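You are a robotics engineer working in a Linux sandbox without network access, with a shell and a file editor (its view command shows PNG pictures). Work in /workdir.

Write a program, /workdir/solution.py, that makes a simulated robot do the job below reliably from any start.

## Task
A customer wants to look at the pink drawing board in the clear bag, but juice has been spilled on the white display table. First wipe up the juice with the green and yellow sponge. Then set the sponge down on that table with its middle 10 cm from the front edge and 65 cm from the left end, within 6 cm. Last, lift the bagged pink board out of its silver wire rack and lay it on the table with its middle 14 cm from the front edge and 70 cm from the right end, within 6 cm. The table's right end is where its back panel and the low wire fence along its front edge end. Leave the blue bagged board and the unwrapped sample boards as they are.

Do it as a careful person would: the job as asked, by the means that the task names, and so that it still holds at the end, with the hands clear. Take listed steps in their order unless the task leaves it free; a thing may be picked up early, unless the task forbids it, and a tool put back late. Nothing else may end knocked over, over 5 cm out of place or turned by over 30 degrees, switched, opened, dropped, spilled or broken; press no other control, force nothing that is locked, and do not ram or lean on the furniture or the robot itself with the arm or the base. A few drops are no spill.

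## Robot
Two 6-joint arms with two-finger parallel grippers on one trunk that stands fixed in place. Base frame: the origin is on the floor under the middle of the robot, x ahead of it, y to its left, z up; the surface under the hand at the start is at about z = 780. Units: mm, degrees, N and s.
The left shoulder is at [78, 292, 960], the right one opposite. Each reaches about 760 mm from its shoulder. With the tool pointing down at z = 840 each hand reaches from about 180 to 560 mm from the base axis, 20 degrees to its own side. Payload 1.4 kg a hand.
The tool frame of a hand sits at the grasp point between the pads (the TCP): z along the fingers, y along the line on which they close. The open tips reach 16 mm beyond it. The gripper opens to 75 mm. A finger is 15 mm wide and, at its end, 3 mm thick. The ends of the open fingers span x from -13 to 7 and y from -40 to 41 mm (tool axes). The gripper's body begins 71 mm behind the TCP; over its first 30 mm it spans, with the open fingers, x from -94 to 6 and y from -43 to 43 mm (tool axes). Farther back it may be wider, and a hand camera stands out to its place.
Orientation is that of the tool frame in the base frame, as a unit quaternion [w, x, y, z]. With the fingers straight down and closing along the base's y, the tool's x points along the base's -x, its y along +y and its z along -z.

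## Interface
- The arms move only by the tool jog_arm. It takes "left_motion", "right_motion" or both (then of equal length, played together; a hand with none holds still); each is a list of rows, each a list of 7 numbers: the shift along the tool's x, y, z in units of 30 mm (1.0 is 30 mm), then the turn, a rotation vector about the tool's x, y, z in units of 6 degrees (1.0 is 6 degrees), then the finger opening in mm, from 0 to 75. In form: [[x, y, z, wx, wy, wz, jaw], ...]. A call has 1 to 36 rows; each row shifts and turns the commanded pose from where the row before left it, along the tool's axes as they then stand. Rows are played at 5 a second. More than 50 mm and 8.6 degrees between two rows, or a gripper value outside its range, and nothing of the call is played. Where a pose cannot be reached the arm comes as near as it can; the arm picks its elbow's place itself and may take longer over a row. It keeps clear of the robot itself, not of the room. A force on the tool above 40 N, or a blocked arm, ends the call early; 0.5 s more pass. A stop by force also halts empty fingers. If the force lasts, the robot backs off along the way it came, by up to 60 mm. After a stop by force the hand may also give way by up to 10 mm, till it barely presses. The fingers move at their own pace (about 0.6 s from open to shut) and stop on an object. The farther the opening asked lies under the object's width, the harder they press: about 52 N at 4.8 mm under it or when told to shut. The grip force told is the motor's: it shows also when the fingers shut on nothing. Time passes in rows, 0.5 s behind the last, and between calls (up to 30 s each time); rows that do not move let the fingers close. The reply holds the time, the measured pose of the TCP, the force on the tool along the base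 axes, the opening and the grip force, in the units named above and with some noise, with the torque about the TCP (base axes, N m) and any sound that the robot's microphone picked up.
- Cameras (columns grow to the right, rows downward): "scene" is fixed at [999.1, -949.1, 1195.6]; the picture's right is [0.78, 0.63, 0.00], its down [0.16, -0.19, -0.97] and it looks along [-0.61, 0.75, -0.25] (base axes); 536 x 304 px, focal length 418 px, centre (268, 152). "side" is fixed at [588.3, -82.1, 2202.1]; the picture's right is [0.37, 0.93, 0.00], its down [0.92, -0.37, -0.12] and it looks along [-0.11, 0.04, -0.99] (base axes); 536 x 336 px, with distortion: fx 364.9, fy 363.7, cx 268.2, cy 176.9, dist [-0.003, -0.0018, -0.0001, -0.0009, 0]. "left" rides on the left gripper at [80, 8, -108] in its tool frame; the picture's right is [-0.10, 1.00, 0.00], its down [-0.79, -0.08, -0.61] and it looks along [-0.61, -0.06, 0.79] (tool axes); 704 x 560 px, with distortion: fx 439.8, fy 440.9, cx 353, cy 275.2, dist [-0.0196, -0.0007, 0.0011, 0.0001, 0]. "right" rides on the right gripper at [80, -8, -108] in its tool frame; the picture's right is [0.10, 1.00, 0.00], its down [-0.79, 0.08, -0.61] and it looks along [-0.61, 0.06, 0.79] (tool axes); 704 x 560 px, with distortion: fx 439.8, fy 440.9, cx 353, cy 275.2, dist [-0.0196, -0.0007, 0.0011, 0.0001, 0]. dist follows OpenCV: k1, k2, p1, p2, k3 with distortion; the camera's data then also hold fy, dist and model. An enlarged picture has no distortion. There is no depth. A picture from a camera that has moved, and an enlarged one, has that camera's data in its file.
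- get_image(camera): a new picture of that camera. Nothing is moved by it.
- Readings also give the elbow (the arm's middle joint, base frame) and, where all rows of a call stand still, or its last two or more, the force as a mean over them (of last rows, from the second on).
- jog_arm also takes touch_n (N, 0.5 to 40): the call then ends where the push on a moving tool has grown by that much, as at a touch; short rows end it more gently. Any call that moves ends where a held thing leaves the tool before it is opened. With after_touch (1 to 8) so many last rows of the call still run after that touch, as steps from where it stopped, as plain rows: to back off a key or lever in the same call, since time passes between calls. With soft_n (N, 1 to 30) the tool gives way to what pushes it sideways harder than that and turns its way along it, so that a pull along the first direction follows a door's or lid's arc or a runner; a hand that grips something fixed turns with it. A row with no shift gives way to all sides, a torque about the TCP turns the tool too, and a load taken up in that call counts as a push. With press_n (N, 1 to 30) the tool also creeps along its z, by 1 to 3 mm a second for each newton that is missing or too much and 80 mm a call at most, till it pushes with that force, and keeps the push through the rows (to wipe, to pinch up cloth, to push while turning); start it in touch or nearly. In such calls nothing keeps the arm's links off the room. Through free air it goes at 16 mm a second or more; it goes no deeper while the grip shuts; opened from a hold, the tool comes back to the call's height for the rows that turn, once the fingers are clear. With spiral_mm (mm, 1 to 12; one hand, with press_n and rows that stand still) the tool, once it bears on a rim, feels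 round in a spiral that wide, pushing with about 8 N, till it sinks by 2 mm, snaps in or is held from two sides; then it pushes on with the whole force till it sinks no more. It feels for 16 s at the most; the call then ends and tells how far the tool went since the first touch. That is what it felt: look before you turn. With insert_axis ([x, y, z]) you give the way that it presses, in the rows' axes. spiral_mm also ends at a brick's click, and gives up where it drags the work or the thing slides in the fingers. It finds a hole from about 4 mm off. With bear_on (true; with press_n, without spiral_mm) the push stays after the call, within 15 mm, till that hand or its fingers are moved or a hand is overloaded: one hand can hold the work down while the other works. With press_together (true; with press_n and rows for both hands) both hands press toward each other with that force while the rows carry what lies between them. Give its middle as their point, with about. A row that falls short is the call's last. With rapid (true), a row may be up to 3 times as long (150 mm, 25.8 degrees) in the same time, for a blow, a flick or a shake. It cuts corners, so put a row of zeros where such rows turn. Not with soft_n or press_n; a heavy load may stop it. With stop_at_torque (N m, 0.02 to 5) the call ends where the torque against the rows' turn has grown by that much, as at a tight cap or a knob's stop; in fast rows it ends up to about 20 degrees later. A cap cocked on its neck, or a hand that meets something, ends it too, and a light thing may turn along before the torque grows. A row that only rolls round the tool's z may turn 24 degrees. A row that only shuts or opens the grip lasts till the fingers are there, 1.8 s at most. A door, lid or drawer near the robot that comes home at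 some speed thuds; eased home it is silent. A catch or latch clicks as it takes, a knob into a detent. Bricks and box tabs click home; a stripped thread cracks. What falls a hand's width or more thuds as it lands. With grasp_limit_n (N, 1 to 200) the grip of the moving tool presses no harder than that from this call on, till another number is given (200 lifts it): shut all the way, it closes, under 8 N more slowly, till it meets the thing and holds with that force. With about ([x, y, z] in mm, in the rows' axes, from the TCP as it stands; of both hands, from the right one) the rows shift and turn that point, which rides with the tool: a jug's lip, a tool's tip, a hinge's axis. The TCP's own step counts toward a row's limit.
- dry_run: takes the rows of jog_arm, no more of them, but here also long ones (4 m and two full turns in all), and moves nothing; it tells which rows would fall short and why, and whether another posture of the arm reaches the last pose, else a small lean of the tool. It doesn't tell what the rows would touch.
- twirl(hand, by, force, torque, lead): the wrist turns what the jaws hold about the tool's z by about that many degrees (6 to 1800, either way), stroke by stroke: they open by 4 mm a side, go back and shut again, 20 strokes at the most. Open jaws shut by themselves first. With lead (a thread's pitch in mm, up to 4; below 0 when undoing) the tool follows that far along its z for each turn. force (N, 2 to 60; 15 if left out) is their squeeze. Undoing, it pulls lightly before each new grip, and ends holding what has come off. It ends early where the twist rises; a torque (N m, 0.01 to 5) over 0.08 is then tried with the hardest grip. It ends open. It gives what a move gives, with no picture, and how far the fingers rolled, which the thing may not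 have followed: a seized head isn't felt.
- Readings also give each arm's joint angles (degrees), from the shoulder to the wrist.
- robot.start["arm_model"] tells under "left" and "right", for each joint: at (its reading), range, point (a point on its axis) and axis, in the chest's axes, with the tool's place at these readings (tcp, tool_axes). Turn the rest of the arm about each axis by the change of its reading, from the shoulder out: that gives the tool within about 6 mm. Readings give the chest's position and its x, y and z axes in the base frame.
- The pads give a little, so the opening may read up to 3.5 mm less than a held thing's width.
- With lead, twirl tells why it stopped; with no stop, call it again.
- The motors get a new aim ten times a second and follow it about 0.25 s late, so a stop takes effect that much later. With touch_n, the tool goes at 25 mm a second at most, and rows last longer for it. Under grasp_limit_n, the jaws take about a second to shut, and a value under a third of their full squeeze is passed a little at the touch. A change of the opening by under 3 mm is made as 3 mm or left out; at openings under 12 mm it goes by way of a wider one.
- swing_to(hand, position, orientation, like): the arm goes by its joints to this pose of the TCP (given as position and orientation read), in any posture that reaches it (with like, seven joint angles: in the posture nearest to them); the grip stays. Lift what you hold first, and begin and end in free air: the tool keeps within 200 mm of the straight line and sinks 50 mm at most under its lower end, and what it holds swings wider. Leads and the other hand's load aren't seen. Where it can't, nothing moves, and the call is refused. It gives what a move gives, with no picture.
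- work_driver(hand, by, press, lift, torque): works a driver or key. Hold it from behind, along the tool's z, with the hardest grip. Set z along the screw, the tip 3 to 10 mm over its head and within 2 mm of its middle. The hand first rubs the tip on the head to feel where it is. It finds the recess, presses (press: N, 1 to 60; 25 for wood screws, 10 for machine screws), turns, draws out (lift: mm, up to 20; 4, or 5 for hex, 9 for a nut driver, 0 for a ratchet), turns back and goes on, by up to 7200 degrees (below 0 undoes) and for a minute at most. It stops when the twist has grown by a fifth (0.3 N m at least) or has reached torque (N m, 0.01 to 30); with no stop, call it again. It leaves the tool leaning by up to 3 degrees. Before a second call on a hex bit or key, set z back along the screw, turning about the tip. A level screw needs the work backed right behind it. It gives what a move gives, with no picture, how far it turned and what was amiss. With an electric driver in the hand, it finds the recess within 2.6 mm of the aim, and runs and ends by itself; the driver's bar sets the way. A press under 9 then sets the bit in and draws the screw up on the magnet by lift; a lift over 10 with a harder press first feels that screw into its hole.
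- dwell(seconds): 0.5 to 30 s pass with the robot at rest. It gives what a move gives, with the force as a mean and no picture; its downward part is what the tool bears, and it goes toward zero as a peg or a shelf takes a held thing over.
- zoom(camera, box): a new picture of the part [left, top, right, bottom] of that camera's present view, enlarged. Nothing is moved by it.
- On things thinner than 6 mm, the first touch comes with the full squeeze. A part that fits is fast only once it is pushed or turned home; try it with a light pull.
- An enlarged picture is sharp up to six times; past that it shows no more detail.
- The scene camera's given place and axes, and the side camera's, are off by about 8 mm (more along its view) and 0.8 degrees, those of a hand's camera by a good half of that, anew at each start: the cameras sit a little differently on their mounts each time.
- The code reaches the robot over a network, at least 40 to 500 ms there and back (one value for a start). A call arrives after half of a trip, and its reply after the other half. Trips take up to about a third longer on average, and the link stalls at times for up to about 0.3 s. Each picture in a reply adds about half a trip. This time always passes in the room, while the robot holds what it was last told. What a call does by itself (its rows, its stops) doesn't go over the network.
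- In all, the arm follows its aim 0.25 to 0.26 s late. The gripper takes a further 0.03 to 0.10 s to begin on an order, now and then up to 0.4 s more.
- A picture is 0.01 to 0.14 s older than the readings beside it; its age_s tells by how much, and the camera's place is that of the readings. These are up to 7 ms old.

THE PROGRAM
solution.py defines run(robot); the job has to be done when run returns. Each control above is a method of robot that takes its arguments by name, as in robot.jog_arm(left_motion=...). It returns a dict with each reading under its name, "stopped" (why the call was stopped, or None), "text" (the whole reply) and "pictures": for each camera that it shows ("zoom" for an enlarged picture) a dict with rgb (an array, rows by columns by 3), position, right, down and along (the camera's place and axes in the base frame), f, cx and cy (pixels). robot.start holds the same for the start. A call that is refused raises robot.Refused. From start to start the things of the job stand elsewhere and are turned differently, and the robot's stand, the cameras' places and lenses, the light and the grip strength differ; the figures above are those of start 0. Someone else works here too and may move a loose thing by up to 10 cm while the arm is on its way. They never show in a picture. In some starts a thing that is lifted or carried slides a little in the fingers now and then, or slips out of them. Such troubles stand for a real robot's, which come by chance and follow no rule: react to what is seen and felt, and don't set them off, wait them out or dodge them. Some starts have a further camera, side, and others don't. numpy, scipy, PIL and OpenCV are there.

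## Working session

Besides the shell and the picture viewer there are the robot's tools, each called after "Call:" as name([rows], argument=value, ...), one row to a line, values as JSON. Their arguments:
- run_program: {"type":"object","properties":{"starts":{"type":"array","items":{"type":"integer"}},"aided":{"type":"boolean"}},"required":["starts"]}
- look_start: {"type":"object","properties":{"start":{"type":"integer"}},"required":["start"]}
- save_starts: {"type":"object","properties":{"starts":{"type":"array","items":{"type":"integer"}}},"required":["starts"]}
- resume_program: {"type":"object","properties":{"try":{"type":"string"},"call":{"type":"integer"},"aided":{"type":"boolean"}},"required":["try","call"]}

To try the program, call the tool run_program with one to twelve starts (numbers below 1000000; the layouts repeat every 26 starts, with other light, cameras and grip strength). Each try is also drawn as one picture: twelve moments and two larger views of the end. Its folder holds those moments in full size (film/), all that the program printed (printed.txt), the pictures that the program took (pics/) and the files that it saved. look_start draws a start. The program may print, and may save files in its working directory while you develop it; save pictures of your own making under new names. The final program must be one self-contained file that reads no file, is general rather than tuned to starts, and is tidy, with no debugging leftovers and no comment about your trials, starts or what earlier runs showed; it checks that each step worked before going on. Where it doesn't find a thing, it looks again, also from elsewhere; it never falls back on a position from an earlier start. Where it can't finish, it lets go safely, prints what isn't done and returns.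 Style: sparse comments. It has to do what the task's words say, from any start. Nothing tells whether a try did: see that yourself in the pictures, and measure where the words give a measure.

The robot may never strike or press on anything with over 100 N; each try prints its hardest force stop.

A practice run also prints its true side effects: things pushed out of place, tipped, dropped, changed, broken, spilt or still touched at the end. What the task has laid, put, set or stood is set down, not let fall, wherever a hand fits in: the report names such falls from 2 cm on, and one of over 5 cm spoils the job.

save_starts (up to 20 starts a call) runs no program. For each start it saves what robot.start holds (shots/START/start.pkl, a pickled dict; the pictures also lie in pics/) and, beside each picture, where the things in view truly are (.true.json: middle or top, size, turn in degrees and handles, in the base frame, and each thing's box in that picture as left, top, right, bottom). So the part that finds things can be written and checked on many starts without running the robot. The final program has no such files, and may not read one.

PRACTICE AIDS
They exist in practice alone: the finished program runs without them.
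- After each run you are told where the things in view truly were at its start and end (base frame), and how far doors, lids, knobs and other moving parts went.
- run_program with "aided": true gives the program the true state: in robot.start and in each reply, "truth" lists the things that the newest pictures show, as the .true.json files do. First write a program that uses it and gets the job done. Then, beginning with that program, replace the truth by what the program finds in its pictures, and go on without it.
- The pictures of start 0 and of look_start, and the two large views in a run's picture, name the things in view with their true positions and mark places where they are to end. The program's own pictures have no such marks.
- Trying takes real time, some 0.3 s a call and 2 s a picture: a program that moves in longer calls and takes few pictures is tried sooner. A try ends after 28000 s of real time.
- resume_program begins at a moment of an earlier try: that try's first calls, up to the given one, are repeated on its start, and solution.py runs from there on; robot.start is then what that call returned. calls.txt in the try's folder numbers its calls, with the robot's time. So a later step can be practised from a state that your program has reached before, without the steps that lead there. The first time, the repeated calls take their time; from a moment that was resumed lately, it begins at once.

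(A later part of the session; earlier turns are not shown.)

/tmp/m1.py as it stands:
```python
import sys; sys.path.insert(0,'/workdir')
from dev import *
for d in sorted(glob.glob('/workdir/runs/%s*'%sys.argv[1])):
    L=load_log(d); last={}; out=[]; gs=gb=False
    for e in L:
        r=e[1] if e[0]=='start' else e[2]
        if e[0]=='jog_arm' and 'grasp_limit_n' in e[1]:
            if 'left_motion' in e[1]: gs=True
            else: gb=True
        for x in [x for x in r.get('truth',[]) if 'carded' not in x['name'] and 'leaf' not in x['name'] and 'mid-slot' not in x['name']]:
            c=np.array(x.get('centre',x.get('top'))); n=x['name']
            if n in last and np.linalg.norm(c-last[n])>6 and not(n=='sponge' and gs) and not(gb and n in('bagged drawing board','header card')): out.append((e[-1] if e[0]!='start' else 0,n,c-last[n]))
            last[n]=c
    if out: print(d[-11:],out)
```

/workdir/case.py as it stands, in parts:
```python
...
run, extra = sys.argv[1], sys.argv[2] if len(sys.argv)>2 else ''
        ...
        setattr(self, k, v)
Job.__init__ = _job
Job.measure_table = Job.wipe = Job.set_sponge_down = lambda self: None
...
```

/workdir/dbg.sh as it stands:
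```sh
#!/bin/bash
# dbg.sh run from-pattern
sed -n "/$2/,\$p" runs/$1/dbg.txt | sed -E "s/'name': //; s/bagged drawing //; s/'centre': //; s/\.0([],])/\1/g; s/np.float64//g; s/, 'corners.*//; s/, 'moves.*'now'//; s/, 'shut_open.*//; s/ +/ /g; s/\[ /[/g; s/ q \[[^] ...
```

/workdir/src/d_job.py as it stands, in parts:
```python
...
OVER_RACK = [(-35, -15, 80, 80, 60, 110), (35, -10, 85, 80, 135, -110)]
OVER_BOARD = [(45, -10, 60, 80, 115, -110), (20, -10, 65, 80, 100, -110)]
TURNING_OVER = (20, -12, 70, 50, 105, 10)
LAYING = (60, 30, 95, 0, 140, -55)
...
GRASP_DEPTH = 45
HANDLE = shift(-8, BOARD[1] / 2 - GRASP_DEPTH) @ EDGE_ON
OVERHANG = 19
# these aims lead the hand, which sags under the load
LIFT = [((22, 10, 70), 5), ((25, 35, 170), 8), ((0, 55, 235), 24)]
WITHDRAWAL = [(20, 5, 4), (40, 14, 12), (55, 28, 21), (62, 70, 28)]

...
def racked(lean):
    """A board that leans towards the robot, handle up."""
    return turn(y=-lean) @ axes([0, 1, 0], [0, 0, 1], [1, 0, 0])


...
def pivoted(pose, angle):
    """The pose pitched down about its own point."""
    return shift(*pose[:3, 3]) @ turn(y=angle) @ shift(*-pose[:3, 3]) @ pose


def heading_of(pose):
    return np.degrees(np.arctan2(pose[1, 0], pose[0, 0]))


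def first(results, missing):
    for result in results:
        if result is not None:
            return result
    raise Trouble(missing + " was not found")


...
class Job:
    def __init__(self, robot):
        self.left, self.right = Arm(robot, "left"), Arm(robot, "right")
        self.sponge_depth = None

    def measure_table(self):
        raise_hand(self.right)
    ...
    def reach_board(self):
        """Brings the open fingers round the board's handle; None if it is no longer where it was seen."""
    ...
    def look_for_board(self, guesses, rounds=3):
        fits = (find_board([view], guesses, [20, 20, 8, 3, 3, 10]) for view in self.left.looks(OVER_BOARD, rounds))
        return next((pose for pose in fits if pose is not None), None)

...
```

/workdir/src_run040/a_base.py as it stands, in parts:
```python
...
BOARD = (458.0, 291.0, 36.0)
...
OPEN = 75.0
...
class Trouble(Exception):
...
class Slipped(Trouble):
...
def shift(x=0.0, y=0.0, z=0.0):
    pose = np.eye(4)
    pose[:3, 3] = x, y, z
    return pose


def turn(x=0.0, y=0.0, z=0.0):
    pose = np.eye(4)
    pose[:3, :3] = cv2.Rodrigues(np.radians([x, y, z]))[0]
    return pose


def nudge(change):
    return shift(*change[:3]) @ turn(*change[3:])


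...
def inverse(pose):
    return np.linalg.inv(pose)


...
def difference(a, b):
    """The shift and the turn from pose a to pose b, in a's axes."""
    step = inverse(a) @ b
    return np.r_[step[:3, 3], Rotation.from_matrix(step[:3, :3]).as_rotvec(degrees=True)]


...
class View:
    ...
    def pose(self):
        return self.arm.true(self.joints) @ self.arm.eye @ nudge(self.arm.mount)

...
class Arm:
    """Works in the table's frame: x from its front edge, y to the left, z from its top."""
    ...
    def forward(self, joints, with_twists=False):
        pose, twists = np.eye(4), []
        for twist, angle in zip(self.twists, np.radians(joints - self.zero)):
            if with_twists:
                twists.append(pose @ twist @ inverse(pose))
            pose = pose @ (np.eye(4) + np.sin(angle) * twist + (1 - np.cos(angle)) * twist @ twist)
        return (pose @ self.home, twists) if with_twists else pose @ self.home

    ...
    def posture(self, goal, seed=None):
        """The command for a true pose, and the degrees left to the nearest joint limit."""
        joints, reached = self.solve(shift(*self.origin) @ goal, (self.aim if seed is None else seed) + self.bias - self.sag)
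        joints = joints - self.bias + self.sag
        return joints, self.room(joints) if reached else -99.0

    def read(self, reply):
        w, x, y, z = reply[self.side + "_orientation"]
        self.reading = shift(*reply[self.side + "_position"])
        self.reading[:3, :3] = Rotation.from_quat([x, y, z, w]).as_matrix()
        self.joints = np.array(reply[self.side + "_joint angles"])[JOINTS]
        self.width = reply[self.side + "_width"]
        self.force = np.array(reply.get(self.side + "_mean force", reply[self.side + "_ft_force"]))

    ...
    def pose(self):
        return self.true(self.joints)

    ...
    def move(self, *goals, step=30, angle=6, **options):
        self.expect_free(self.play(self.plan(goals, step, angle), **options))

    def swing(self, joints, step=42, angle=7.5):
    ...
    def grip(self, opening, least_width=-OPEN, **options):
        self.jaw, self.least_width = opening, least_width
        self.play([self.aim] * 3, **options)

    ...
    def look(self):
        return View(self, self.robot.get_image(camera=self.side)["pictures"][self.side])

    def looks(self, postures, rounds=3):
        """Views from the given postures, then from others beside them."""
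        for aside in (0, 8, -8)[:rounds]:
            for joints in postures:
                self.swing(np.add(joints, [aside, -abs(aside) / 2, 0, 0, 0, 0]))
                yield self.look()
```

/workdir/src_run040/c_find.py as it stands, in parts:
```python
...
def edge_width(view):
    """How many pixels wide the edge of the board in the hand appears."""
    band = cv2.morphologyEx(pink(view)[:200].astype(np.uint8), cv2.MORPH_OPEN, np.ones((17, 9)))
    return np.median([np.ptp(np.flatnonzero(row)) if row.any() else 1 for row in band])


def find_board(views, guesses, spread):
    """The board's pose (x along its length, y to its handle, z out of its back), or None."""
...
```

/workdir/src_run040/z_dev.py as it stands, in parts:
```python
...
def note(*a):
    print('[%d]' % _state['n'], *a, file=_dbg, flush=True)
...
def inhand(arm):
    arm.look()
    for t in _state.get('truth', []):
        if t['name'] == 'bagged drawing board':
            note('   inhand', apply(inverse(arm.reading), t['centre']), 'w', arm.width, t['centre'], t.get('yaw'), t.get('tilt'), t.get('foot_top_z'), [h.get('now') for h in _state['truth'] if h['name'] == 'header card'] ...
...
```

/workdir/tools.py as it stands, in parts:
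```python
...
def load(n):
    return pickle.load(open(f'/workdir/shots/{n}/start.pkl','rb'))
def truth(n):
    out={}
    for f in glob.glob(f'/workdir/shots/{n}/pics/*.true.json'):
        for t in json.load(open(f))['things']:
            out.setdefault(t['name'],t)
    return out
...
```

```bash
cd /workdir; r=$(ls runs | tail -1); ./dbg.sh $r "inhand" 170 | tail -30
```

```text
[12] inhand [-8.4 3.4 90. ] w 35.3 [418, -422, 908] -90.0 128 [782, 1033] [13.8]
[13] right play 6 p [-24.9 -424.6 249.6] err [-0.3 -31.8 11.1 6.5 -0.1 1.6] F [-1.4 0.7 -7.1] w 35.3 
[15] inhand [-7.3 2.3 90.3] w 35.3 [421, -418, 948] -91.0 127 [816, 1081] [2.9]
[15] slid 0.0
[15] FORCED 2 4 0
[16] text ['heard: thud']
[16] right play 11 p [-8.3 -422.9 377.2] err [-0.4 -3. -0. 0.2 -0.4 0.1] F [-2. 2. -3.6] w 0.0 
[17] right play 13 p [7.1 -202.5 522.2] err [4.2 -1. 0.6 0.1 1. 0.2] F [-1.6 -3.1 -5.2] w 74.9 
[18] right play 20 p [-38.7 -372.8 454.5] err [0.8 2. -0.1 -0.7 0.1 -0.5] F [0.9 -0.3 2.7] w 74.9 
[19] truth {'board', [436, -398, 883], 'yaw': -90, 'tilt': 143, 'foot_top_z': [773, 993]}
[20] right play 36 p [-36.7 -284.1 416. ] err [0.3 0.3 -0.2 0.2 -0.4 0.7] F [-1.9 -2.5 -2.8] w 74.9 
[21] right play 4 p [-28.3 -248.5 434. ] err [-1.4 -0.6 -0.2 0.5 -0.4 0.6] F [0.6 0.9 2.8] w 74.9 
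[22] truth {'board', [436, -398, 883], 'yaw': -90, 'tilt': 143, 'foot_top_z': [773, 993]}
[22] cpu 1.005681931
```

```bash
cd /workdir && python case.py 040_start1003 'FORCE=[(1,4,0)]; STOP="drop"; LIFT=[((22,3,70),5),((25,5,170),8),((0,8,235),24)]'
```

```text
(no output)
```

Call:
resume_program(try="040_start1003", call=69, aided=true)

```text
start 1003: the program ran to its end; ended at 176 s after 38 calls; force stops 0; side effects: board front is still touched; picture: runs/044_start1003/film.png
truly, at the start (base frame, mm): sponge middle [437.0, 287.0, 796.0]; display table front top [535.0, 400.0, 780.0], turned -90.0 degrees; bagged drawing board middle [418.0, -422.0, 908.0], turned -90.0 degrees
truly, at the end (base frame, mm): sponge middle [503.0, 452.0, 796.0]; display table front top [535.0, 400.0, 780.0], turned -90.0 degrees; bagged drawing board middle [425.0, -289.0, 1109.0], turned 128.0 degrees; header card middle [295.0, -127.0, 964.0], turned to -2.8 degrees (shut 0.0, open 90.0)
truly, parts that move: header card turns from 0 (shut) to 90 (open) degrees: 14.2 at the start, -35.8 to 14.2 on the way, -2.8 at the end
```

```bash
cd /workdir && python case.py 040_start1003 'FORCE=[(2,1,0)]; STOP="drop"; LIFT=[((22,3,70),5),((25,5,170),8),((0,8,235),24)]'
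```

```text
(no output)
```

Call:
resume_program(try="040_start1003", call=69, aided=true)

```text
start 1003: the program ran to its end; ended at 169 s after 22 calls; force stops 0; side effects: none; picture: runs/045_start1003/film.png
truly, at the start (base frame, mm): sponge middle [437.0, 287.0, 796.0]; display table front top [535.0, 400.0, 780.0], turned -90.0 degrees; bagged drawing board middle [418.0, -422.0, 908.0], turned -90.0 degrees
truly, at the end (base frame, mm): sponge middle [503.0, 452.0, 796.0]; display table front top [535.0, 400.0, 780.0], turned -90.0 degrees; bagged drawing board middle [422.0, -396.0, 889.0], turned -90.0 degrees
truly, parts that move: header card turns from 0 (shut) to 90 (open) degrees: 14.2 at the start, -53.1 to 14.2 on the way, -53.1 at the end
```

```bash
cd /workdir && python case.py 040_start1003 'FORCE=[(3,0,0)]; STOP="drop"; LIFT=[((22,3,70),5),((25,5,170),8),((0,8,235),24)]'
```

```text
(no output)
```

Call:
resume_program(try="040_start1003", call=69, aided=true)

```text
start 1003: the program ran to its end; ended at 172 s after 25 calls; force stops 0; side effects: board front was dropped, not set down; bagged drawing board was let fall 12 cm into its place; picture: runs/046_start1003/film.png
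truly, at the start (base frame, mm): sponge middle [437.0, 287.0, 796.0]; display table front top [535.0, 400.0, 780.0], turned -90.0 degrees; bagged drawing board middle [418.0, -422.0, 908.0], turned -90.0 degrees
truly, at the end (base frame, mm): sponge middle [503.0, 452.0, 796.0]; display table front top [535.0, 400.0, 780.0], turned -90.0 degrees; bagged drawing board middle [451.0, -417.0, 931.0], turned -91.0 degrees
truly, parts that move: header card turns from 0 (shut) to 90 (open) degrees: 14.2 at the start, -18.3 to 14.2 on the way, -0.3 at the end
```

```bash
cd /workdir && python case.py 040_start1003 'FORCE=[(3,4,0)]; STOP="drop"; LIFT=[((22,3,70),5),((25,5,170),8),((0,8,235),24)]'
```

```text
(no output)
```

Call:
resume_program(try="040_start1003", call=69, aided=true)

```text
start 1003: the program ran to its end; ended at 172 s after 25 calls; force stops 0; side effects: board front was dropped, not set down; bagged drawing board was let fall 20 cm into its place; picture: runs/047_start1003/film.png
truly, at the start (base frame, mm): sponge middle [437.0, 287.0, 796.0]; display table front top [535.0, 400.0, 780.0], turned -90.0 degrees; bagged drawing board middle [418.0, -422.0, 908.0], turned -90.0 degrees
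truly, at the end (base frame, mm): sponge middle [503.0, 452.0, 796.0]; display table front top [535.0, 400.0, 780.0], turned -90.0 degrees; bagged drawing board middle [439.0, -438.0, 884.0], turned -88.0 degrees
truly, parts that move: header card turns from 0 (shut) to 90 (open) degrees: 14.2 at the start, -18.2 to 32 on the way, 32 at the end
```

```bash
cd /workdir && for r in 044 045 046 047; do echo == $r; ./dbg.sh ${r}_start1003 "FORCED" 150 | grep -E "truth|slid|inhand|text|left [0-9-]" | head -12; done; python - <<'E'
import cv2,numpy as np,glob
ims=[]
for r in ('043','045','046','047'):
    fs=sorted(glob.glob('/workdir/runs/%s_*/pics/*_right.png'%r))[-2:]
    sc=sorted(glob.glob('/workdir/runs/%s_*/film/*.png'%r))[-1]
    s=cv2.imread(sc)
    ims.append(np.hstack([cv2.resize(cv2.imread(f),(400,318)) for f in fs]+[cv2.resize(s,(560,318))]))
cv2.imwrite('/tmp/s.png',np.vstack(ims))
E
```

```text
== 044
[14] inhand [-14.4 2.7 127.6] w 35.3 [443, -424, 920] -94.0 126 [784, 1055] [2.9]
[14] slid 32.1
[16] inhand [-15.3 2.2 126.8] w 35.3 [422, -422, 909] -92.0 128 [774, 1043] [12.3]
[18] inhand [-13.6 2.6 125. ] w 50.4 [422, -422, 909] -92.0 128 [775, 1042] [13.1]
[20] inhand [-6.7 2. 92.3] w 50.4 [422, -422, 909] -92.0 128 [775, 1042] [13.1]
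[21] left -0.34867291614443086
[24] inhand [-7.3 2.2 91.8] w 35.3 [422, -422, 909] -92.0 128 [775, 1042] [12.9]
[27] inhand [-6.7 1.2 92.8] w 35.3 [422, -416, 948] -93.0 126 [816, 1081] [2.5]
[27] slid 0.0
[30] inhand [-5.2 2.1 91.2] w 35.3 [430, -416, 1050] -94.0 129 [920, 1180] [-18.2]
[30] slid 0.0
[33] inhand [-3. 5.1 87.7] w 35.3 [430, -415, 1131] -95.0 144 [1030, 1233] [-34.2]
== 045
[19] truth {'board', [422, -396, 889], 'yaw': -90, 'tilt': 152, 'foot_top_z': [761, 1017]}
[22] truth {'board', [422, -396, 889], 'yaw': -90, 'tilt': 152, 'foot_top_z': [761, 1017]}
== 046
[19] text ['heard: thud']
[22] truth {'board', [451, -417, 931], 'yaw': -91, 'tilt': 90, 'foot_top_z': [786, 1077]}
[25] truth {'board', [451, -417, 931], 'yaw': -91, 'tilt': 90, 'foot_top_z': [786, 1077]}
== 047
[22] truth {'board', [439, -438, 884], 'yaw': -88, 'tilt': 143, 'foot_top_z': [781, 986]}
[25] truth {'board', [439, -438, 884], 'yaw': -88, 'tilt': 143, 'foot_top_z': [781, 986]}
```

View /tmp/s.png

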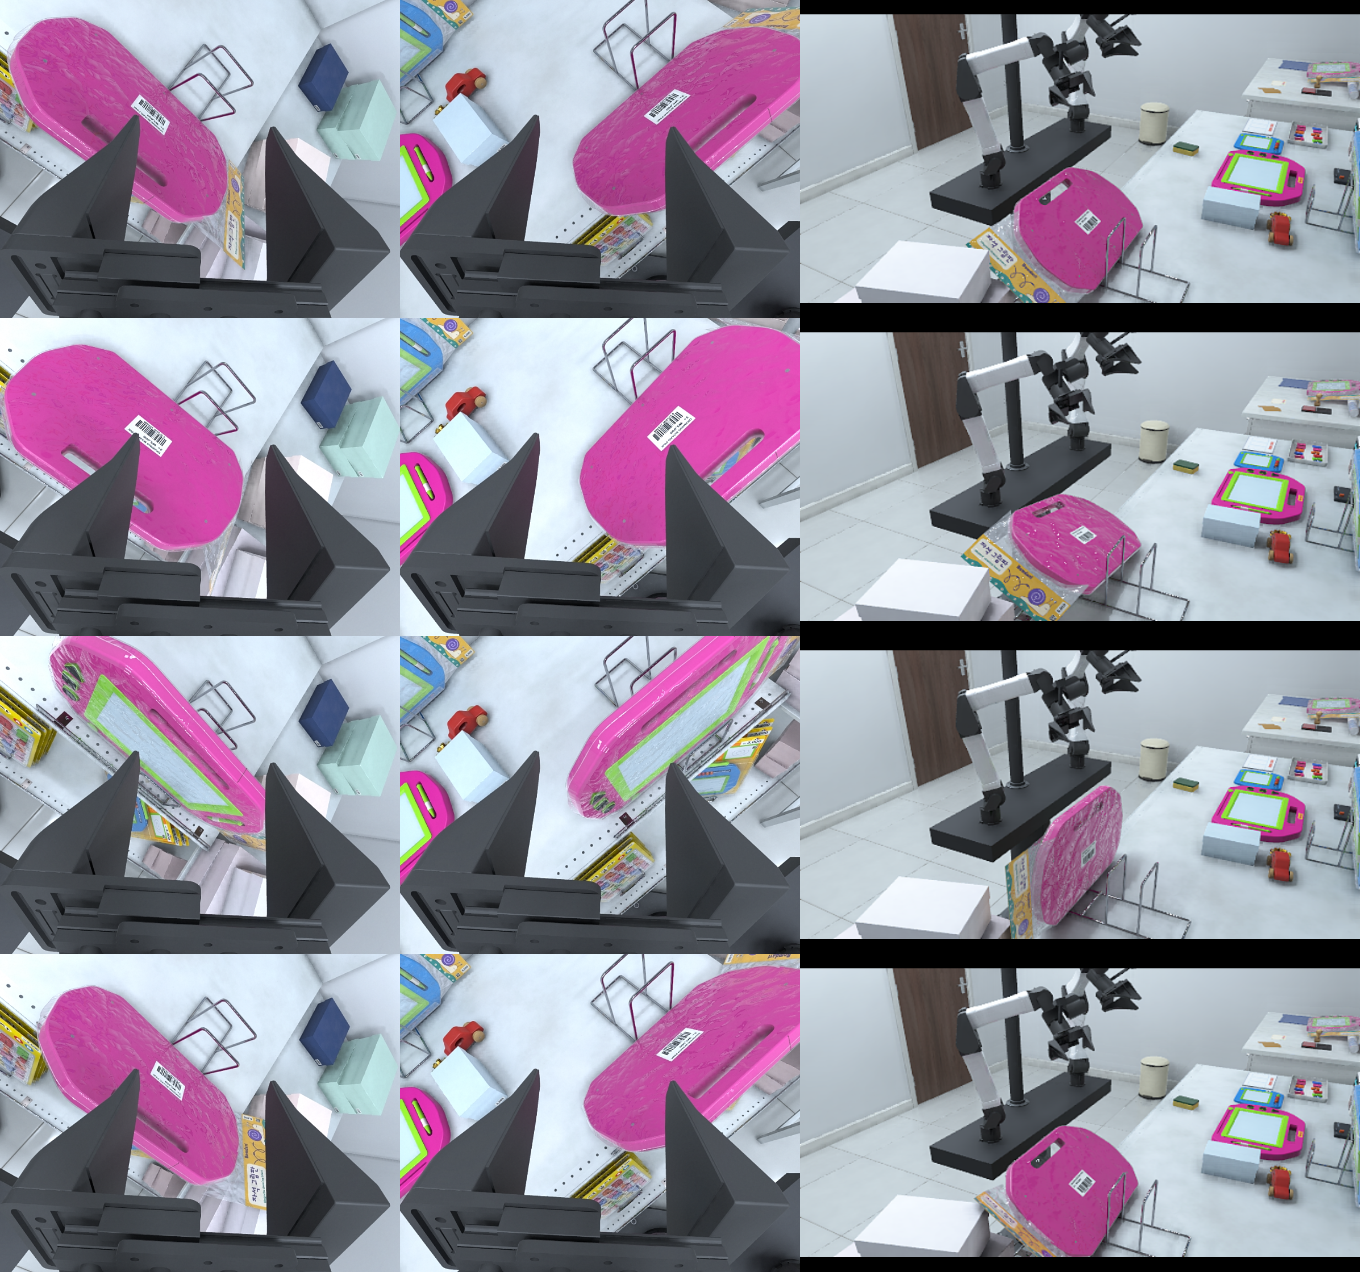

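```bash
cd /workdir && cat > exp/reach.py <<'E'
def probe(self):
    arm = self.right
    arm.swing(OVER_RACK[0]); arm.bias = arm.bias * 0; arm.origin = np.array([0, 0, 780.])
    for X, Y in ((395, -372), (395, -422), (395, -472), (445, -372), (445, -472)):
        for lean, roll, dy, cx, cz in ((38, 0, 0, 23, 128), (53, 0, 24, 41, 103), (62, 12, 26, 27, 109), (67, 14, 55, 25, 100), (0, 0, 5, 56, 151)):
            board = shift(X + cx, Y + dy, cz) @ racked(lean) @ turn(z=-roll)
            out = []
            for m in sorted({0, float(np.clip(lean, 18, 55) - lean)}, key=abs):
                def at(back, up=0):
                    return shift(z=up) @ pivoted(board @ HANDLE @ shift(z=-back - 15), -m) @ shift(z=15)
                res = []
                seed = np.array([-45, -15, 100, 65, 65, 50.0])
                for back, up in ((148, 0), (88, 50), (80, 25), (80, 0), (0, 0)):
                    q, room = arm.posture(at(back, up), seed)
                    ok = '-'
                    if room > 0:
                        way = np.linspace(arm.aim, q, 25); P = [arm.forward(j) for j in way]
                        rows = [(difference(a, b) / [30, 30, 30, 6, 6, 6]).tolist() + [75.0] for a, b in zip(P, P[1:])]
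                        t = arm.robot.dry_run(right_motion=rows)['text']
                        ok = 'body' if 'body' in t else 'short' if 'short by' in t else 'ok'
                        if not _seen.get(ok): _seen[ok] = 1; note(t)
                    res.append('%d %s' % (room, ok))
                out.append('m%+d: %s' % (m, ', '.join(res)))
            note(X, Y, lean, ' | '.join(out))
_seen = {}
Job.lay_board = probe
E
python case.py 040_start1003 "$(cat exp/reach.py)"
```

```text
(no output)
```

Call:
resume_program(try="040_start1003", call=69, aided=true)

```text
start 1003: the program ran to its end; ended at 158 s after 144 calls; force stops 0; side effects: none; picture: runs/048_start1003/film.png
truly, at the start (base frame, mm): sponge middle [437.0, 287.0, 796.0]; display table front top [535.0, 400.0, 780.0], turned -90.0 degrees; bagged drawing board middle [418.0, -422.0, 908.0], turned -90.0 degrees
truly, at the end (base frame, mm): sponge middle [503.0, 452.0, 796.0]; display table front top [535.0, 400.0, 780.0], turned -90.0 degrees; bagged drawing board middle [418.0, -422.0, 908.0], turned -90.0 degrees; header card middle [421.0, -674.0, 922.0], turned to 14.2 degrees (shut 0.0, open 90.0)
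truly, parts that move: header card turns from 0 (shut) to 90 (open) degrees: 14.2 at the start, 14.2 to 14.2 on the way, 14.2 at the end
```

```bash
cd /workdir && r=$(ls runs | tail -1); cut -c1-260 runs/$r/dbg.txt; python /tmp/m1.py 04 | tail
```

```text
[1] right play 20 {} p [ -41.3 -369.7  453.2] err [ 0.7 -2.2 -0.8 -0.2 -0.2 -0.5] q [-34.6 -15.5  80.3  79.9  60.5 109.9] F [ 0.4 -1.4  2.2] w 74.9 
[2] every row is in reach
[6] 395 -372 38 m+0: 13 ok, 19 ok, 26 ok, 31 ok, 46 ok
[11] 395 -372 53 m+0: 27 ok, 39 ok, 32 ok, 26 ok, 21 ok
[20] 395 -372 62 m+0: -25 -, 11 ok, 9 ok, 5 ok, 3 ok | m-7: 8 ok, 18 ok, 17 ok, 14 ok, 9 ok
[25] 395 -372 67 m+0: -25 -, 1 ok, -3 -, -9 -, -5 - | m-12: -95 -, 13 ok, 12 ok, 8 ok, 5 ok
[26] 395 -372 0 m+0: -99 -, -99 -, -99 -, -99 -, -11 - | m+18: -99 -, -99 -, -99 -, -5 -, 17 ok
[31] 395 -422 38 m+0: 11 ok, 17 ok, 24 ok, 30 ok, 50 ok
[36] 395 -422 53 m+0: 28 ok, 41 ok, 38 ok, 32 ok, 27 ok
[46] 395 -422 62 m+0: 13 ok, 24 ok, 17 ok, 11 ok, 6 ok | m-7: 18 ok, 29 ok, 22 ok, 16 ok, 12 ok
[51] 395 -422 67 m+0: -26 -, 2 ok, -1 -, -7 -, -4 - | m-12: -8 -, 14 ok, 13 ok, 9 ok, 5 ok
[52] 395 -422 0 m+0: -99 -, -99 -, -99 -, -99 -, -18 - | m+18: -99 -, -99 -, -99 -, -13 -, 15 ok
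[57] 395 -472 38 m+0: 10 ok, 14 ok, 22 ok, 28 ok, 47 ok
[62] 395 -472 53 m+0: 29 ok, 40 ok, 42 ok, 40 ok, 35 ok
[72] 395 -472 62 m+0: 27 ok, 28 ok, 21 ok, 15 ok, 13 ok | m-7: 29 ok, 33 ok, 26 ok, 21 ok, 18 ok
[73] right hand would fall short: row 21, 22, 23, 24 (row 21: the arm would meet the robot's body; short by 8.0 mm and 2.0 degrees; no clear posture reaches the last pose from here; it does with the tool turned by [3.0, 15.0, -1.0] degrees about the base axes)
[82] 395 -472 67 m+0: 10 body, 15 ok, 8 ok, 2 ok, 0 ok | m-12: 19 body, 24 ok, 17 ok, 11 ok, 9 ok
[83] 395 -472 0 m+0: -99 -, -99 -, -99 -, -99 -, -99 - | m+18: -99 -, -99 -, -99 -, -99 -, 10 ok
[88] 445 -372 38 m+0: 21 ok, 25 ok, 32 ok, 37 ok, 49 ok
[93] 445 -372 53 m+0: 35 ok, 40 ok, 34 ok, 29 ok, 28 ok
[103] 445 -372 62 m+0: 6 ok, 22 ok, 15 ok, 10 ok, 9 ok | m-7: 14 ok, 28 ok, 21 ok, 16 ok, 16 ok
[112] 445 -372 67 m+0: -5 -, 12 ok, 6 ok, 0 ok, 1 ok | m-12: 0 ok, 21 ok, 16 ok, 10 ok, 11 ok
[113] 445 -372 0 m+0: -99 -, -99 -, -99 -, -99 -, -99 - | m+18: -99 -, -99 -, -99 -, -99 -, 12 ok
[118] 445 -472 38 m+0: 17 ok, 20 ok, 27 ok, 33 ok, 50 ok
[123] 445 -472 53 m+0: 41 ok, 47 ok, 47 ok, 42 ok, 41 ok
[133] 445 -472 62 m+0: 21 ok, 27 ok, 21 ok, 16 ok, 18 ok | m-7: 27 ok, 33 ok, 27 ok, 22 ok, 24 ok
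[143] 445 -472 67 m+0: 8 ok, 13 ok, 7 ok, 2 ok, 7 ok | m-12: 17 ok, 23 ok, 17 ok, 12 ok, 16 ok
[144] 445 -472 0 m+0: -99 -, -99 -, -99 -, -99 -, -99 - | m+18: -99 -, -99 -, -99 -, -99 -, 0 ok
[144] cpu 1.236398364
0_start3021 [(90, 'tall gift box lid', array([  5., -14.,   0.])), (90, 'tall gift box', array([  5., -14.,   0.]))]
0_start6058 [(88, 'three-hoop board rack', array([7., 0., 0.])), (88, 'tall gift box lid', array([  3., -12.,   0.])), (88, 'tall gift box', array([  3., -11.,   0.]))]Traceback (most recent call last):
  File "/tmp/m1.py", line 4, in <module>
    L=load_log(d); last={}; out=[]; gs=gb=False
  File "/workdir/dev.py", line 34, in load_log
    return pickle.load(open(d+'/log.pkl','rb'))
                       ~~~~^^^^^^^^^^^^^^^^^^^
FileNotFoundError: [Errno 2] No such file or directory: '/workdir/runs/041_start11111/log.pkl'
```

```bash
cd /workdir && sed -n '/def look_in_rack/,/def look_for_board/p' src/d_job.py && sed -n '/def board_on_table/,/giving up/p' src/d_job.py && python - <<'E'
from dev import *
st=pickle.load(open('exp/state_040_start1003.pkl','rb'))
arm=Arm.__new__(Arm); arm.__dict__.update(st['right']); arm.bias=arm.bias*0; arm.origin=np.array([0,0,780.])
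for X,Y in ((395,-372),(395,-472),(445,-372),(445,-472)):
  for lean,roll,dy,cx,cz in ((0,0,5,56,151),(15,0,0,45,145),(38,0,0,23,128),(67,14,55,25,100)):
    board=shift(X+cx,Y+dy,cz)@racked(lean)@turn(z=-roll)
    m=np.clip(lean,28,55)-lean
    g=pivoted(board@HANDLE@shift(z=-13),-m)@shift(z=13)
    print(X,Y,lean,[round(arm.posture(shift(z=up)@g@shift(z=-back),np.array([-45,-15,100,65,65,50.]))[1]) for back,up in((88,50),(88,25),(88,0),(75,0),(0,0))])
E
```

```text
    def look_in_rack(self):
        guesses = [shift(x, y) @ racked(lean) @ shift(0, BOARD[1] / 2, BOARD[2] / 2)
                   for x in range(40, 240, 15) for y in range(-620, -200, 20) for lean in range(15, 55, 10)]
        for view in self.right.looks(OVER_RACK):
            pose = find_board([view], guesses, [30, 30, 30, 10, 10, 10])
            told('bagged drawing board', 'three-hoop board rack')  #DBG
            if pose is not None:
                return view, pose
        raise Trouble("the bagged board was not found in its rack")

    def reach_board(self):
        """Brings the open fingers round the board's handle; None if it is no longer where it was seen."""
        arm = self.right
        overview, board = self.look_in_rack()
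        hover, room = arm.posture(board @ HANDLE @ shift(z=-GRASP_DEPTH - 103), np.array([-45, -15, 100, 65, 65, 50.0]))
        if room < 1:
            raise Trouble("the board is out of reach")
        arm.swing(hover)
        for back in (GRASP_DEPTH + 43, 0):
            board = find_board([overview, arm.look()], [board], [15, 15, 15, 5, 5, 5])
            told('bagged drawing board')  #DBG
            if board is None:
                break
            arm.move(board @ HANDLE @ shift(z=-back), step=15)
            if back == 0:
                return board
            arm.settle(arm.target)
        arm.sag = np.zeros(6)
        arm.swing(hover)
        return None

    def slide_since(self, width):
        """How far the board has slid out of the fingers since its edge appeared that wide."""
        return (-self.right.eye[2, 3] - GRASP_DEPTH) * (width / edge_width(self.right.look()) - 1)

    def lift_board(self):
        """Lifts the board clear of the rack; if it slides in the fingers, stands it back and takes it deeper."""
        arm = self.right
        grasp = first((self.reach_board() for _ in range(4)), "a steady hold on the board") @ HANDLE
        arm.grip(0, least_width=20, grasp_limit_n=200)
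        width = edge_width(arm.look())
        for _ in range(4):
            arm.sag, arm.trail, way = np.zeros(6), [arm.aim], [grasp]
            inhand(arm)  #DBG
            for step, lean in LIFT:
                way.append(shift(*step) @ pivoted(grasp, -lean))
                arm.move(way[-1], step=15)
                slid = self.slide_since(width)
                inhand(arm); note('slid', round(slid, 1))  #DBG
                if slid > 14:
                    break
            else:
                return
            note('REGRASP')  #DBG
            arm.move(*(pose @ shift(z=-min(0.85 * slid, 45)) for pose in way[::-1]), step=12)
            inhand(arm)  #DBG
            arm.grip(50)
            inhand(arm)  #DBG
            arm.move(grasp @ shift(z=5), step=8)
            inhand(arm); note('left', self.slide_since(width))  #DBG
            if self.slide_since(width) > 14:
                raise Slipped("the board has shifted in its rack")
            arm.grip(0, least_width=20)
        raise Trouble("the board keeps sliding in the fingers")

    def look_for_board(self, guesses, rounds=3):
    def board_on_table(self):
        return self.look_for_board([lying(x, self.board_goal[1] + y) @ turn(z=yaw) for x in range(35, 200, 15)
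                                    for y in range(-100, 150, 15) for yaw in range(-30, 31, 10)])

    def slide_board_in(self, board):
        """Pushes the board in by its edge, on a line through its centre of weight."""
        arm, depth = self.right, self.board_goal[0] - 10
        slope = np.clip((self.board_goal[1] - board[1, 3]) / max(depth - board[0, 3], 1), -0.35, 0.35)
        offset = np.clip(HANDLE[0, 3] + slope * BOARD[1] / 2 - 5 * (heading_of(board) + 90), -75, 75)
        tip = apply(board, [offset, BOARD[1] / 2, 0])[:2]
        arm.grip(0, grasp_limit_n=20)
        behind = min(tip[0], -OVERHANG - GRASP_DEPTH) - 20
        arm.move(poking(behind, tip[1], 62), poking(behind, tip[1], 20), step=15)
        arm.settle(arm.target, tries=1)
        for _ in range(4):
            if board is None or board[0, 3] > depth - 5:
                break
            tip += (depth - board[0, 3]) * np.array([1, 1.6 * slope])
            arm.move(poking(*tip, 20), step=6)
            board = self.board_on_table()
        arm.sag = np.zeros(6)
        arm.move(poking(*tip - [35, 0], 37))

    def clear_right_hand(self):
        arm = self.right
        arm.jaw, arm.least_width = arm.width, -OPEN
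        if arm.pose[2, 3] < 170:
            arm.move(shift(z=180 - arm.pose[2, 3]) @ arm.pose)
        elif arm.pose[2, 3] < 320:
            arm.move(arm.pose @ shift(z=-60))
        arm.jaw = OPEN
        arm.swing(TURNING_OVER)

    def lay_board(self):
        self.left.swing(OVER_BOARD[0])
        for _ in range(3):
            try:
                self.lift_board()
                self.lower_board()
            except Slipped:
                note('SLIPPED board')  #DBG
                self.clear_right_hand()
            board = self.board_on_table()
            if board is not None:
                self.slide_board_in(board)
                break
        self.clear_right_hand()
        board = self.board_on_table()
        if board is None or np.linalg.norm(board[:2, 3] - self.board_goal) > 50:
            raise Trouble("the board is not seen in its place")

    # ------------------------------------------------------------ giving up
395 -372 0 [0, 8, 14, 17, 33]
395 -372 15 [3, 10, 16, 19, 35]
395 -372 38 [19, 24, 29, 33, 46]
395 -372 67 [16, 16, 13, 13, 5]
395 -472 0 [-17, -1, 7, 11, 27]
395 -472 15 [-5, 3, 10, 13, 30]
395 -472 38 [15, 21, 26, 30, 48]
395 -472 67 [28, 22, 16, 14, 10]
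445 -372 0 [-6, 5, 13, 16, 30]
445 -372 15 [2, 10, 16, 19, 34]
445 -372 38 [25, 31, 36, 39, 50]
445 -372 67 [22, 21, 15, 14, 12]
445 -472 0 [-99, -99, 3, 6, 23]
445 -472 15 [-13, 1, 9, 13, 28]
445 -472 38 [20, 26, 32, 35, 51]
445 -472 67 [28, 22, 17, 16, 17]
```

```bash
cd /workdir && python - <<'E'
p='src/d_job.py'
s=open(p).read()
def rep(a,b):
    global s
    assert s.count(a)==1,(s.count(a),a)
    s=s.replace(a,b)
rep("""OVERHANG = 19
# these aims lead the hand, which sags under the load
LIFT = [((22, 10, 70), 5), ((25, 35, 170), 8), ((0, 55, 235), 24)]
""","""APPROACH = GRASP_DEPTH + 43
OVERHANG = 19
# shift, added lean and share of righting; these aims lead the hand, which sags under the load
LIFT = [((22, 3, 70), 5, 0.3), ((25, 5, 170), 8, 0.7), ((0, 8, 235), 24, 1.0)]
""")
rep("""def heading_of(pose):""","""def handle_grasp(board):
    \"\"\"The hand round the handle of a leaning board, at a lean that the arm can take.\"\"\"
    lean = np.degrees(np.arcsin(board[2, 2]))
    return pivoted(board @ HANDLE @ shift(z=-13), lean - np.clip(lean, 28, 55)) @ shift(z=13)


def heading_of(pose):""")
rep("        self.sponge_depth = None\n\n    def measure_table","        self.sponge_depth = self.first_grasp = None\n\n    def measure_table")
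rep("for lean in range(15, 55, 10)]","for lean in range(5, 75, 10)]")
rep("""        hover, room = arm.posture(board @ HANDLE @ shift(z=-GRASP_DEPTH - 103), np.array([-45, -15, 100, 65, 65, 50.0]))
        if room < 1:
            raise Trouble("the board is out of reach")
        arm.swing(hover)
        for back in (GRASP_DEPTH + 43, 0):
""","""        hovers = (arm.posture(shift(z=up) @ handle_grasp(board) @ shift(z=-APPROACH), np.array(AT_RACK, float))
                  for up in (50, 25, 0))
        hover = first((joints for joints, room in hovers if room > 2), "a way to the board")
        arm.swing(hover)
        for back in (APPROACH, 0):
""")
rep("""            arm.move(board @ HANDLE @ shift(z=-back), step=15)
            if back == 0:
                return board
""","""            arm.move(handle_grasp(board) @ shift(z=-back), step=15)
            if back == 0:
                return handle_grasp(board)
""")
rep("TURNING_OVER = (20","AT_RACK = (-45, -15, 100, 65, 65, 50)\nTURNING_OVER = (20")
rep("""        grasp = first((self.reach_board() for _ in range(4)), "a steady hold on the board") @ HANDLE
        arm.grip(0, least_width=20, grasp_limit_n=200)
        width = edge_width(arm.look())
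        for _ in range(4):
            arm.sag, arm.trail, way = np.zeros(6), [arm.aim], [grasp]
            inhand(arm)  #DBG
            for step, lean in LIFT:
                way.append(shift(*step) @ pivoted(grasp, -lean))
""","""        grasp, width = first((self.reach_board() for _ in range(4)), "a steady hold on the board"), None
        if self.first_grasp is None:
            self.first_grasp = grasp
        for _ in range(3):
            arm.grip(0, least_width=20, grasp_limit_n=200)
            width = width or edge_width(arm.look())
            arm.sag, arm.trail, way = np.zeros(6), [arm.aim], [grasp]
            inhand(arm)  #DBG
            for step, lean, share in LIFT:
                way.append(shift(*step) @ pivoted(grasp @ nudge(share * difference(grasp, self.first_grasp)), -lean))
""")
rep("""                raise Slipped("the board has shifted in its rack")
            arm.grip(0, least_width=20)
        raise Trouble("the board keeps sliding in the fingers")
""","""                break
        raise Slipped("the board has shifted in its rack")
""")
rep("""    def look_for_board(self, guesses, rounds=3):
        fits = (find_board([view], guesses, [20, 20, 8, 3, 3, 10]) for view in self.left.looks(OVER_BOARD, rounds))
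""","""    def look_for_board(self, guesses):
        \"\"\"The board's pose if it is seen near one of the guesses and tilted as they are.\"\"\"
        fits = (find_board([view], guesses, [20, 20, 8, 3, 3, 10]) for view in self.left.looks(OVER_BOARD))
""")
rep("""        if arm.pose[2, 3] < 170:
            arm.move(shift(z=180 - arm.pose[2, 3]) @ arm.pose)
        elif arm.pose[2, 3] < 320:
            arm.move(arm.pose @ shift(z=-60))
        arm.jaw = OPEN
""","""        if arm.pose[2, 3] < 280:
            clear = arm.pose @ shift(z=-APPROACH if arm.width > BOARD[2] else 0)
            arm.move(clear, shift(z=max(180 - clear[2, 3], 0)) @ clear)
        arm.jaw = OPEN
""")
rep("""        self.left.swing(OVER_BOARD[0])
        for _ in range(3):""","""        self.left.swing(OVER_BOARD[0])
        for _ in range(4):""")
open(p,'w').write(s)
E
grep -n -A5 "def look_for_board" src/d_job.py
python - <<'E'
# the fits that the left camera gave in logged runs: tilt and height of accepted boards on the table / in the hand
import glob,re,numpy as np
for d in sorted(glob.glob('/workdir/runs/040*')+glob.glob('/workdir/runs/022*')):
    t=open(d+'/dbg.txt').read(); t=t[t.rfind('slid '):]
    out=[]
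    for p,a,b,m,sc in re.findall(r'board \[(.*?)\] axes \[(.*?)\] \[(.*?)\] misfit (\S+) score (\S+)',t):
        b=np.array(b.split(),float); p=np.array(p.split(),float)
        out.append('z%d t%d s%s'%(p[2],np.degrees(np.arccos(-b[2]/57.31)),sc))
    print(d[-9:],out)
E
```

```text
301:    def look_for_board(self, guesses):
302-        """The board's pose if it is seen near one of the guesses and tilted as they are."""
303-        fits = (find_board([view], guesses, [20, 20, 8, 3, 3, 10]) for view in self.left.looks(OVER_BOARD))
304-        return next((pose for pose in fits if pose is not None), None)
305-
306-    def hold_on_board(self):
2_start16 ['z162 t28 s0.55', 'z30 t3 s0.94', 'z30 t3 s0.87', 'z31 t3 s0.88', 'z32 t3 s0.88']
2_start21 ['z163 t26 s0.72', 'z30 t3 s0.91', 'z30 t3 s0.9', 'z29 t3 s0.86', 'z30 t3 s0.88']
2_start23 ['z162 t25 s0.83', 'z33 t3 s0.98', 'z31 t3 s0.93', 'z30 t3 s0.9', 'z31 t3 s0.9']
2_start24 ['z164 t27 s0.72', 'z35 t3 s0.98', 'z34 t1 s0.93', 'z33 t3 s0.92', 'z34 t3 s0.92']
2_start25 ['z166 t25 s0.78', 'z32 t1 s0.98', 'z34 t1 s0.93', 'z33 t1 s0.9', 'z34 t1 s0.9']
22_start8 ['z101 t19 s0.43', 'z29 t3 s0.95', 'z27 t3 s0.93', 'z27 t3 s0.92', 'z27 t3 s0.92']
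start1003 ['z157 t26 s0.76', 'z28 t3 s0.98', 'z27 t3 s0.9', 'z27 t3 s0.93', 'z27 t3 s0.92']
tart10102 ['z110 t21 s0.31', 'z158 t27 s0.6', 'z30 t3 s0.97', 'z29 t3 s0.9', 'z30 t3 s0.9', 'z30 t3 s0.9']
start2010 ['z166 t25 s0.78', 'z29 t3 s0.93', 'z27 t3 s0.9', 'z25 t3 s0.91', 'z26 t3 s0.91']
start3021 ['z162 t26 s0.79', 'z30 t3 s0.98', 'z28 t3 s0.9', 'z28 t3 s0.91', 'z28 t3 s0.91']
start4036 ['z162 t26 s0.83', 'z28 t1 s0.95', 'z27 t1 s0.89', 'z27 t1 s0.9', 'z28 t3 s0.9']
0_start46 ['z159 t27 s0.79', 'z25 t1 s0.95', 'z27 t1 s0.93', 'z27 t1 s0.9', 'z27 t1 s0.9']
start5047 ['z150 t27 s0.79', 'z25 t1 s0.95', 'z27 t1 s0.93', 'z27 t1 s0.9', 'z27 t1 s0.9']
0_start58 ['z162 t26 s0.79', 'z27 t3 s0.95', 'z27 t1 s0.93', 'z26 t1 s0.9', 'z27 t3 s0.9']
start6058 ['z164 t26 s0.74', 'z32 t3 s0.95', 'z32 t3 s0.88', 'z30 t1 s0.88', 'z30 t1 s0.88']
start7069 ['z160 t25 s0.82', 'z30 t3 s0.98', 'z31 t3 s0.9', 'z30 t3 s0.92', 'z30 t3 s0.92']
start8080 ['z161 t26 s0.79', 'z25 t1 s0.95', 'z27 t1 s0.9', 'z26 t1 s0.9', 'z26 t1 s0.9']
```

```bash
cd /workdir && python - <<'E'
p='src/d_job.py'
s=open(p).read()
a=s.index("    def look_for_board"); b=s.index("    def hold_on_board")
s=s[:a]+'''    def look_for_board(self, guesses):
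        """The board's pose if it is seen in the plane of the guesses, else None."""
        for view in self.left.looks(OVER_BOARD):
            pose = find_board([view], guesses, [20, 20, 8, 3, 3, 10])
            if pose is not None:
                alignment, height = (inverse(guesses[0]) @ pose)[2, 2:]
                note('plane', round(np.degrees(np.arccos(alignment))), round(height))  #DBG
                if alignment > np.cos(np.radians(15)) and abs(height) < 35:
                    return pose
        return None

'''+s[b:]
open(p,'w').write(s)
E
cat > tr.sh <<'E'
#!/bin/bash
# short trace of the last run(s)
for r in $(ls /workdir/runs | tail -${1:-1}); do echo "== $r"; grep -E "FORCED|slid|REGRASP|SLIPPED|\] left -?[0-9]|plane|Trouble|Error|text|truth.*bagged|\] board|held" /workdir/runs/$r/dbg.txt | sed -E "s/'name': //; s/bagged drawing //; s/'centre': //; s/\.0([],])/\1/g; s/np.float64//g; s/ +/ /g; s/\[ /[/g; s/, 'foot_top.*//; s/axes \[[^]]*\]//; s/truth \{'board', /T/; s/'//g" | cut -c1-110 | awk '{printf "%s | ", $0} END {print ""}' | cut -c1-${2:-2500}; done
E
chmod +x tr.sh; python case.py 042_start66673 'FORCE=[(2,4,0)]'
```

```text
(no output)
```

Call:
resume_program(try="042_start66673", call=84, aided=true)

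```text
start 66673: the program ran to its end; ended at 178 s after 9 calls; force stops 0; side effects: none; picture: runs/049_start66673/film.png
truly, at the start (base frame, mm): sponge middle [436.0, 346.0, 796.0]; display table front top [535.0, 450.0, 780.0], turned -90.0 degrees; bagged drawing board middle [418.0, -372.0, 908.0], turned -90.0 degrees; three-hoop board rack middle [583.0, -416.0, 864.0], turned -90.0 degrees; small gift box lid middle [770.0, 25.0, 848.0], turned -86.0 degrees; small gift box middle [770.0, 25.0, 819.0], turned -86.0 degrees; carded letter set middle [406.0, -58.0, 524.0], turned -90.0 degrees; carded letter set middle [393.0, -54.0, 524.0], turned -90.0 degrees; carded letter set middle [381.0, -50.0, 524.0], turned -90.0 degrees; carded letter set middle [368.0, -58.0, 524.0], turned -90.0 degrees; carded letter set middle [356.0, -54.0, 524.0], turned -90.0 degrees; carded letter set middle [343.0, -50.0, 524.0], turned -90.0 degrees; header card middle [421.0, -624.0, 922.0], turned to 14.2 degrees (shut 0.0, open 90.0)
truly, at the end (base frame, mm): sponge middle [504.0, 498.0, 796.0]; display table front top [535.0, 450.0, 780.0], turned -90.0 degrees; bagged drawing board middle [418.0, -372.0, 908.0], turned -90.0 degrees; header card middle [421.0, -624.0, 922.0], turned to 14.2 degrees (shut 0.0, open 90.0); three-hoop board rack middle [583.0, -416.0, 864.0], turned -90.0 degrees; tall gift box lid middle [315.0, -765.0, 962.0], turned -72.0 degrees; tall gift box middle [315.0, -765.0, 931.0], turned -72.0 degrees; large shallow gift box lid middle [289.0, -768.0, 863.0], turned -87.0 degrees; large shallow gift box middle [289.0, -768.0, 852.0], turned -87.0 degrees; large deep gift box lid middle [286.0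, -761.0, 801.0], turned -90.0 degrees; large deep gift box middle [286.0, -761.0, 783.0], turned -90.0 degrees
truly, parts that move: header card turns from 0 (shut) to 90 (open) degrees: 14.2 at the start, 14.2 to 14.2 on the way, 14.2 at the end; eraser slider slides from 0 (shut) to 250 (open) mm: 0 at the start, 0 to 0 on the way, 0 at the end; doodle pad slider slides from 0 (shut) to 126 (open) mm: 0 at the start, 0 to 0 on the way, 0 at the end
Traceback (most recent call last):
  File "solution.py", line 1076, in run
    _run(Recorder(robot))
    ~~~~^^^^^^^^^^^^^^^^^
  File "solution.py", line 986, in run
    step()
    ~~~~^^
  File "solution.py", line 949, in lay_board
    self.lift_board()
    ~~~~~~~~~~~~~~~^^
  File "solution.py", line 836, in lift_board
    if self.first_grasp is None:
       ^^^^^^^^^^^^^^^^
AttributeError: 'Job' object has no attribute 'first_grasp'
```

```bash
cd /workdir && ./tr.sh 1 5000
```

```text
== 049_start66673
[3] board [25.2 -373.2 129.8]  [45.2 0.3 35.2] misfit 0.6 score 0.74 | [3] T[418, -372, 908], yaw: -90, tilt: 128 | [5] board [25.6 -372.9 128. ]  [45. 0.3 35.4] misfit 0.5 score 0.73 | [5] T[418, -372, 908], yaw: -90, tilt: 128 | [8] board [25.8 -373.6 130.1]  [44.9 0.4 35.5] misfit 1.0 score 0.79 | [8] T[418, -372, 908], yaw: -90, tilt: 128 | AttributeError: Job object has no attribute first_grasp | 
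```

```bash
cd /workdir && sed -i 's/^Job.__init__ = _job/Job.__init__ = _job; Job.first_grasp = None/' case.py && python case.py 040_start1003 'FORCE=[(2,4,0)]'
```

```text
(no output)
```

Call:
resume_program(try="040_start1003", call=69, aided=true)

```text
start 1003: the program ran to its end; ended at 243 s after 81 calls; force stops 0; side effects: none; picture: runs/050_start1003/film.png
truly, at the start (base frame, mm): sponge middle [437.0, 287.0, 796.0]; display table front top [535.0, 400.0, 780.0], turned -90.0 degrees; bagged drawing board middle [418.0, -422.0, 908.0], turned -90.0 degrees
truly, at the end (base frame, mm): sponge middle [503.0, 452.0, 796.0]; display table front top [535.0, 400.0, 780.0], turned -90.0 degrees; bagged drawing board middle [529.0, 32.0, 798.0], turned 90.0 degrees
truly, parts that move: header card turns from 0 (shut) to 90 (open) degrees: 14.2 at the start, -76.2 to 38.1 on the way, 0.8 at the end
```

```bash
cd /workdir && python case.py 040_start1003 'FORCE=[(2,1,0)]'
```

```text
(no output)
```

Call:
resume_program(try="040_start1003", call=69, aided=true)

```text
start 1003: the program ran to its end; ended at 258 s after 100 calls; force stops 0; side effects: none; picture: runs/051_start1003/film.png
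truly, at the start (base frame, mm): sponge middle [437.0, 287.0, 796.0]; display table front top [535.0, 400.0, 780.0], turned -90.0 degrees; bagged drawing board middle [418.0, -422.0, 908.0], turned -90.0 degrees
truly, at the end (base frame, mm): sponge middle [503.0, 452.0, 796.0]; display table front top [535.0, 400.0, 780.0], turned -90.0 degrees; bagged drawing board middle [524.0, 31.0, 798.0], turned 90.0 degrees
truly, parts that move: header card turns from 0 (shut) to 90 (open) degrees: 14.2 at the start, -77.9 to 38 on the way, 0.8 at the end
```

```bash
cd /workdir && python case.py 040_start1003 'FORCE=[(3,0,0)]'
```

```text
(no output)
```

Call:
resume_program(try="040_start1003", call=69, aided=true)

```text
start 1003: the program ran to its end; ended at 245 s after 84 calls; force stops 0; side effects: none; picture: runs/052_start1003/film.png
truly, at the start (base frame, mm): sponge middle [437.0, 287.0, 796.0]; display table front top [535.0, 400.0, 780.0], turned -90.0 degrees; bagged drawing board middle [418.0, -422.0, 908.0], turned -90.0 degrees
truly, at the end (base frame, mm): sponge middle [503.0, 452.0, 796.0]; display table front top [535.0, 400.0, 780.0], turned -90.0 degrees; bagged drawing board middle [529.0, 34.0, 798.0], turned 90.0 degrees
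truly, parts that move: header card turns from 0 (shut) to 90 (open) degrees: 14.2 at the start, -69.3 to 37.2 on the way, 0.8 at the end
```

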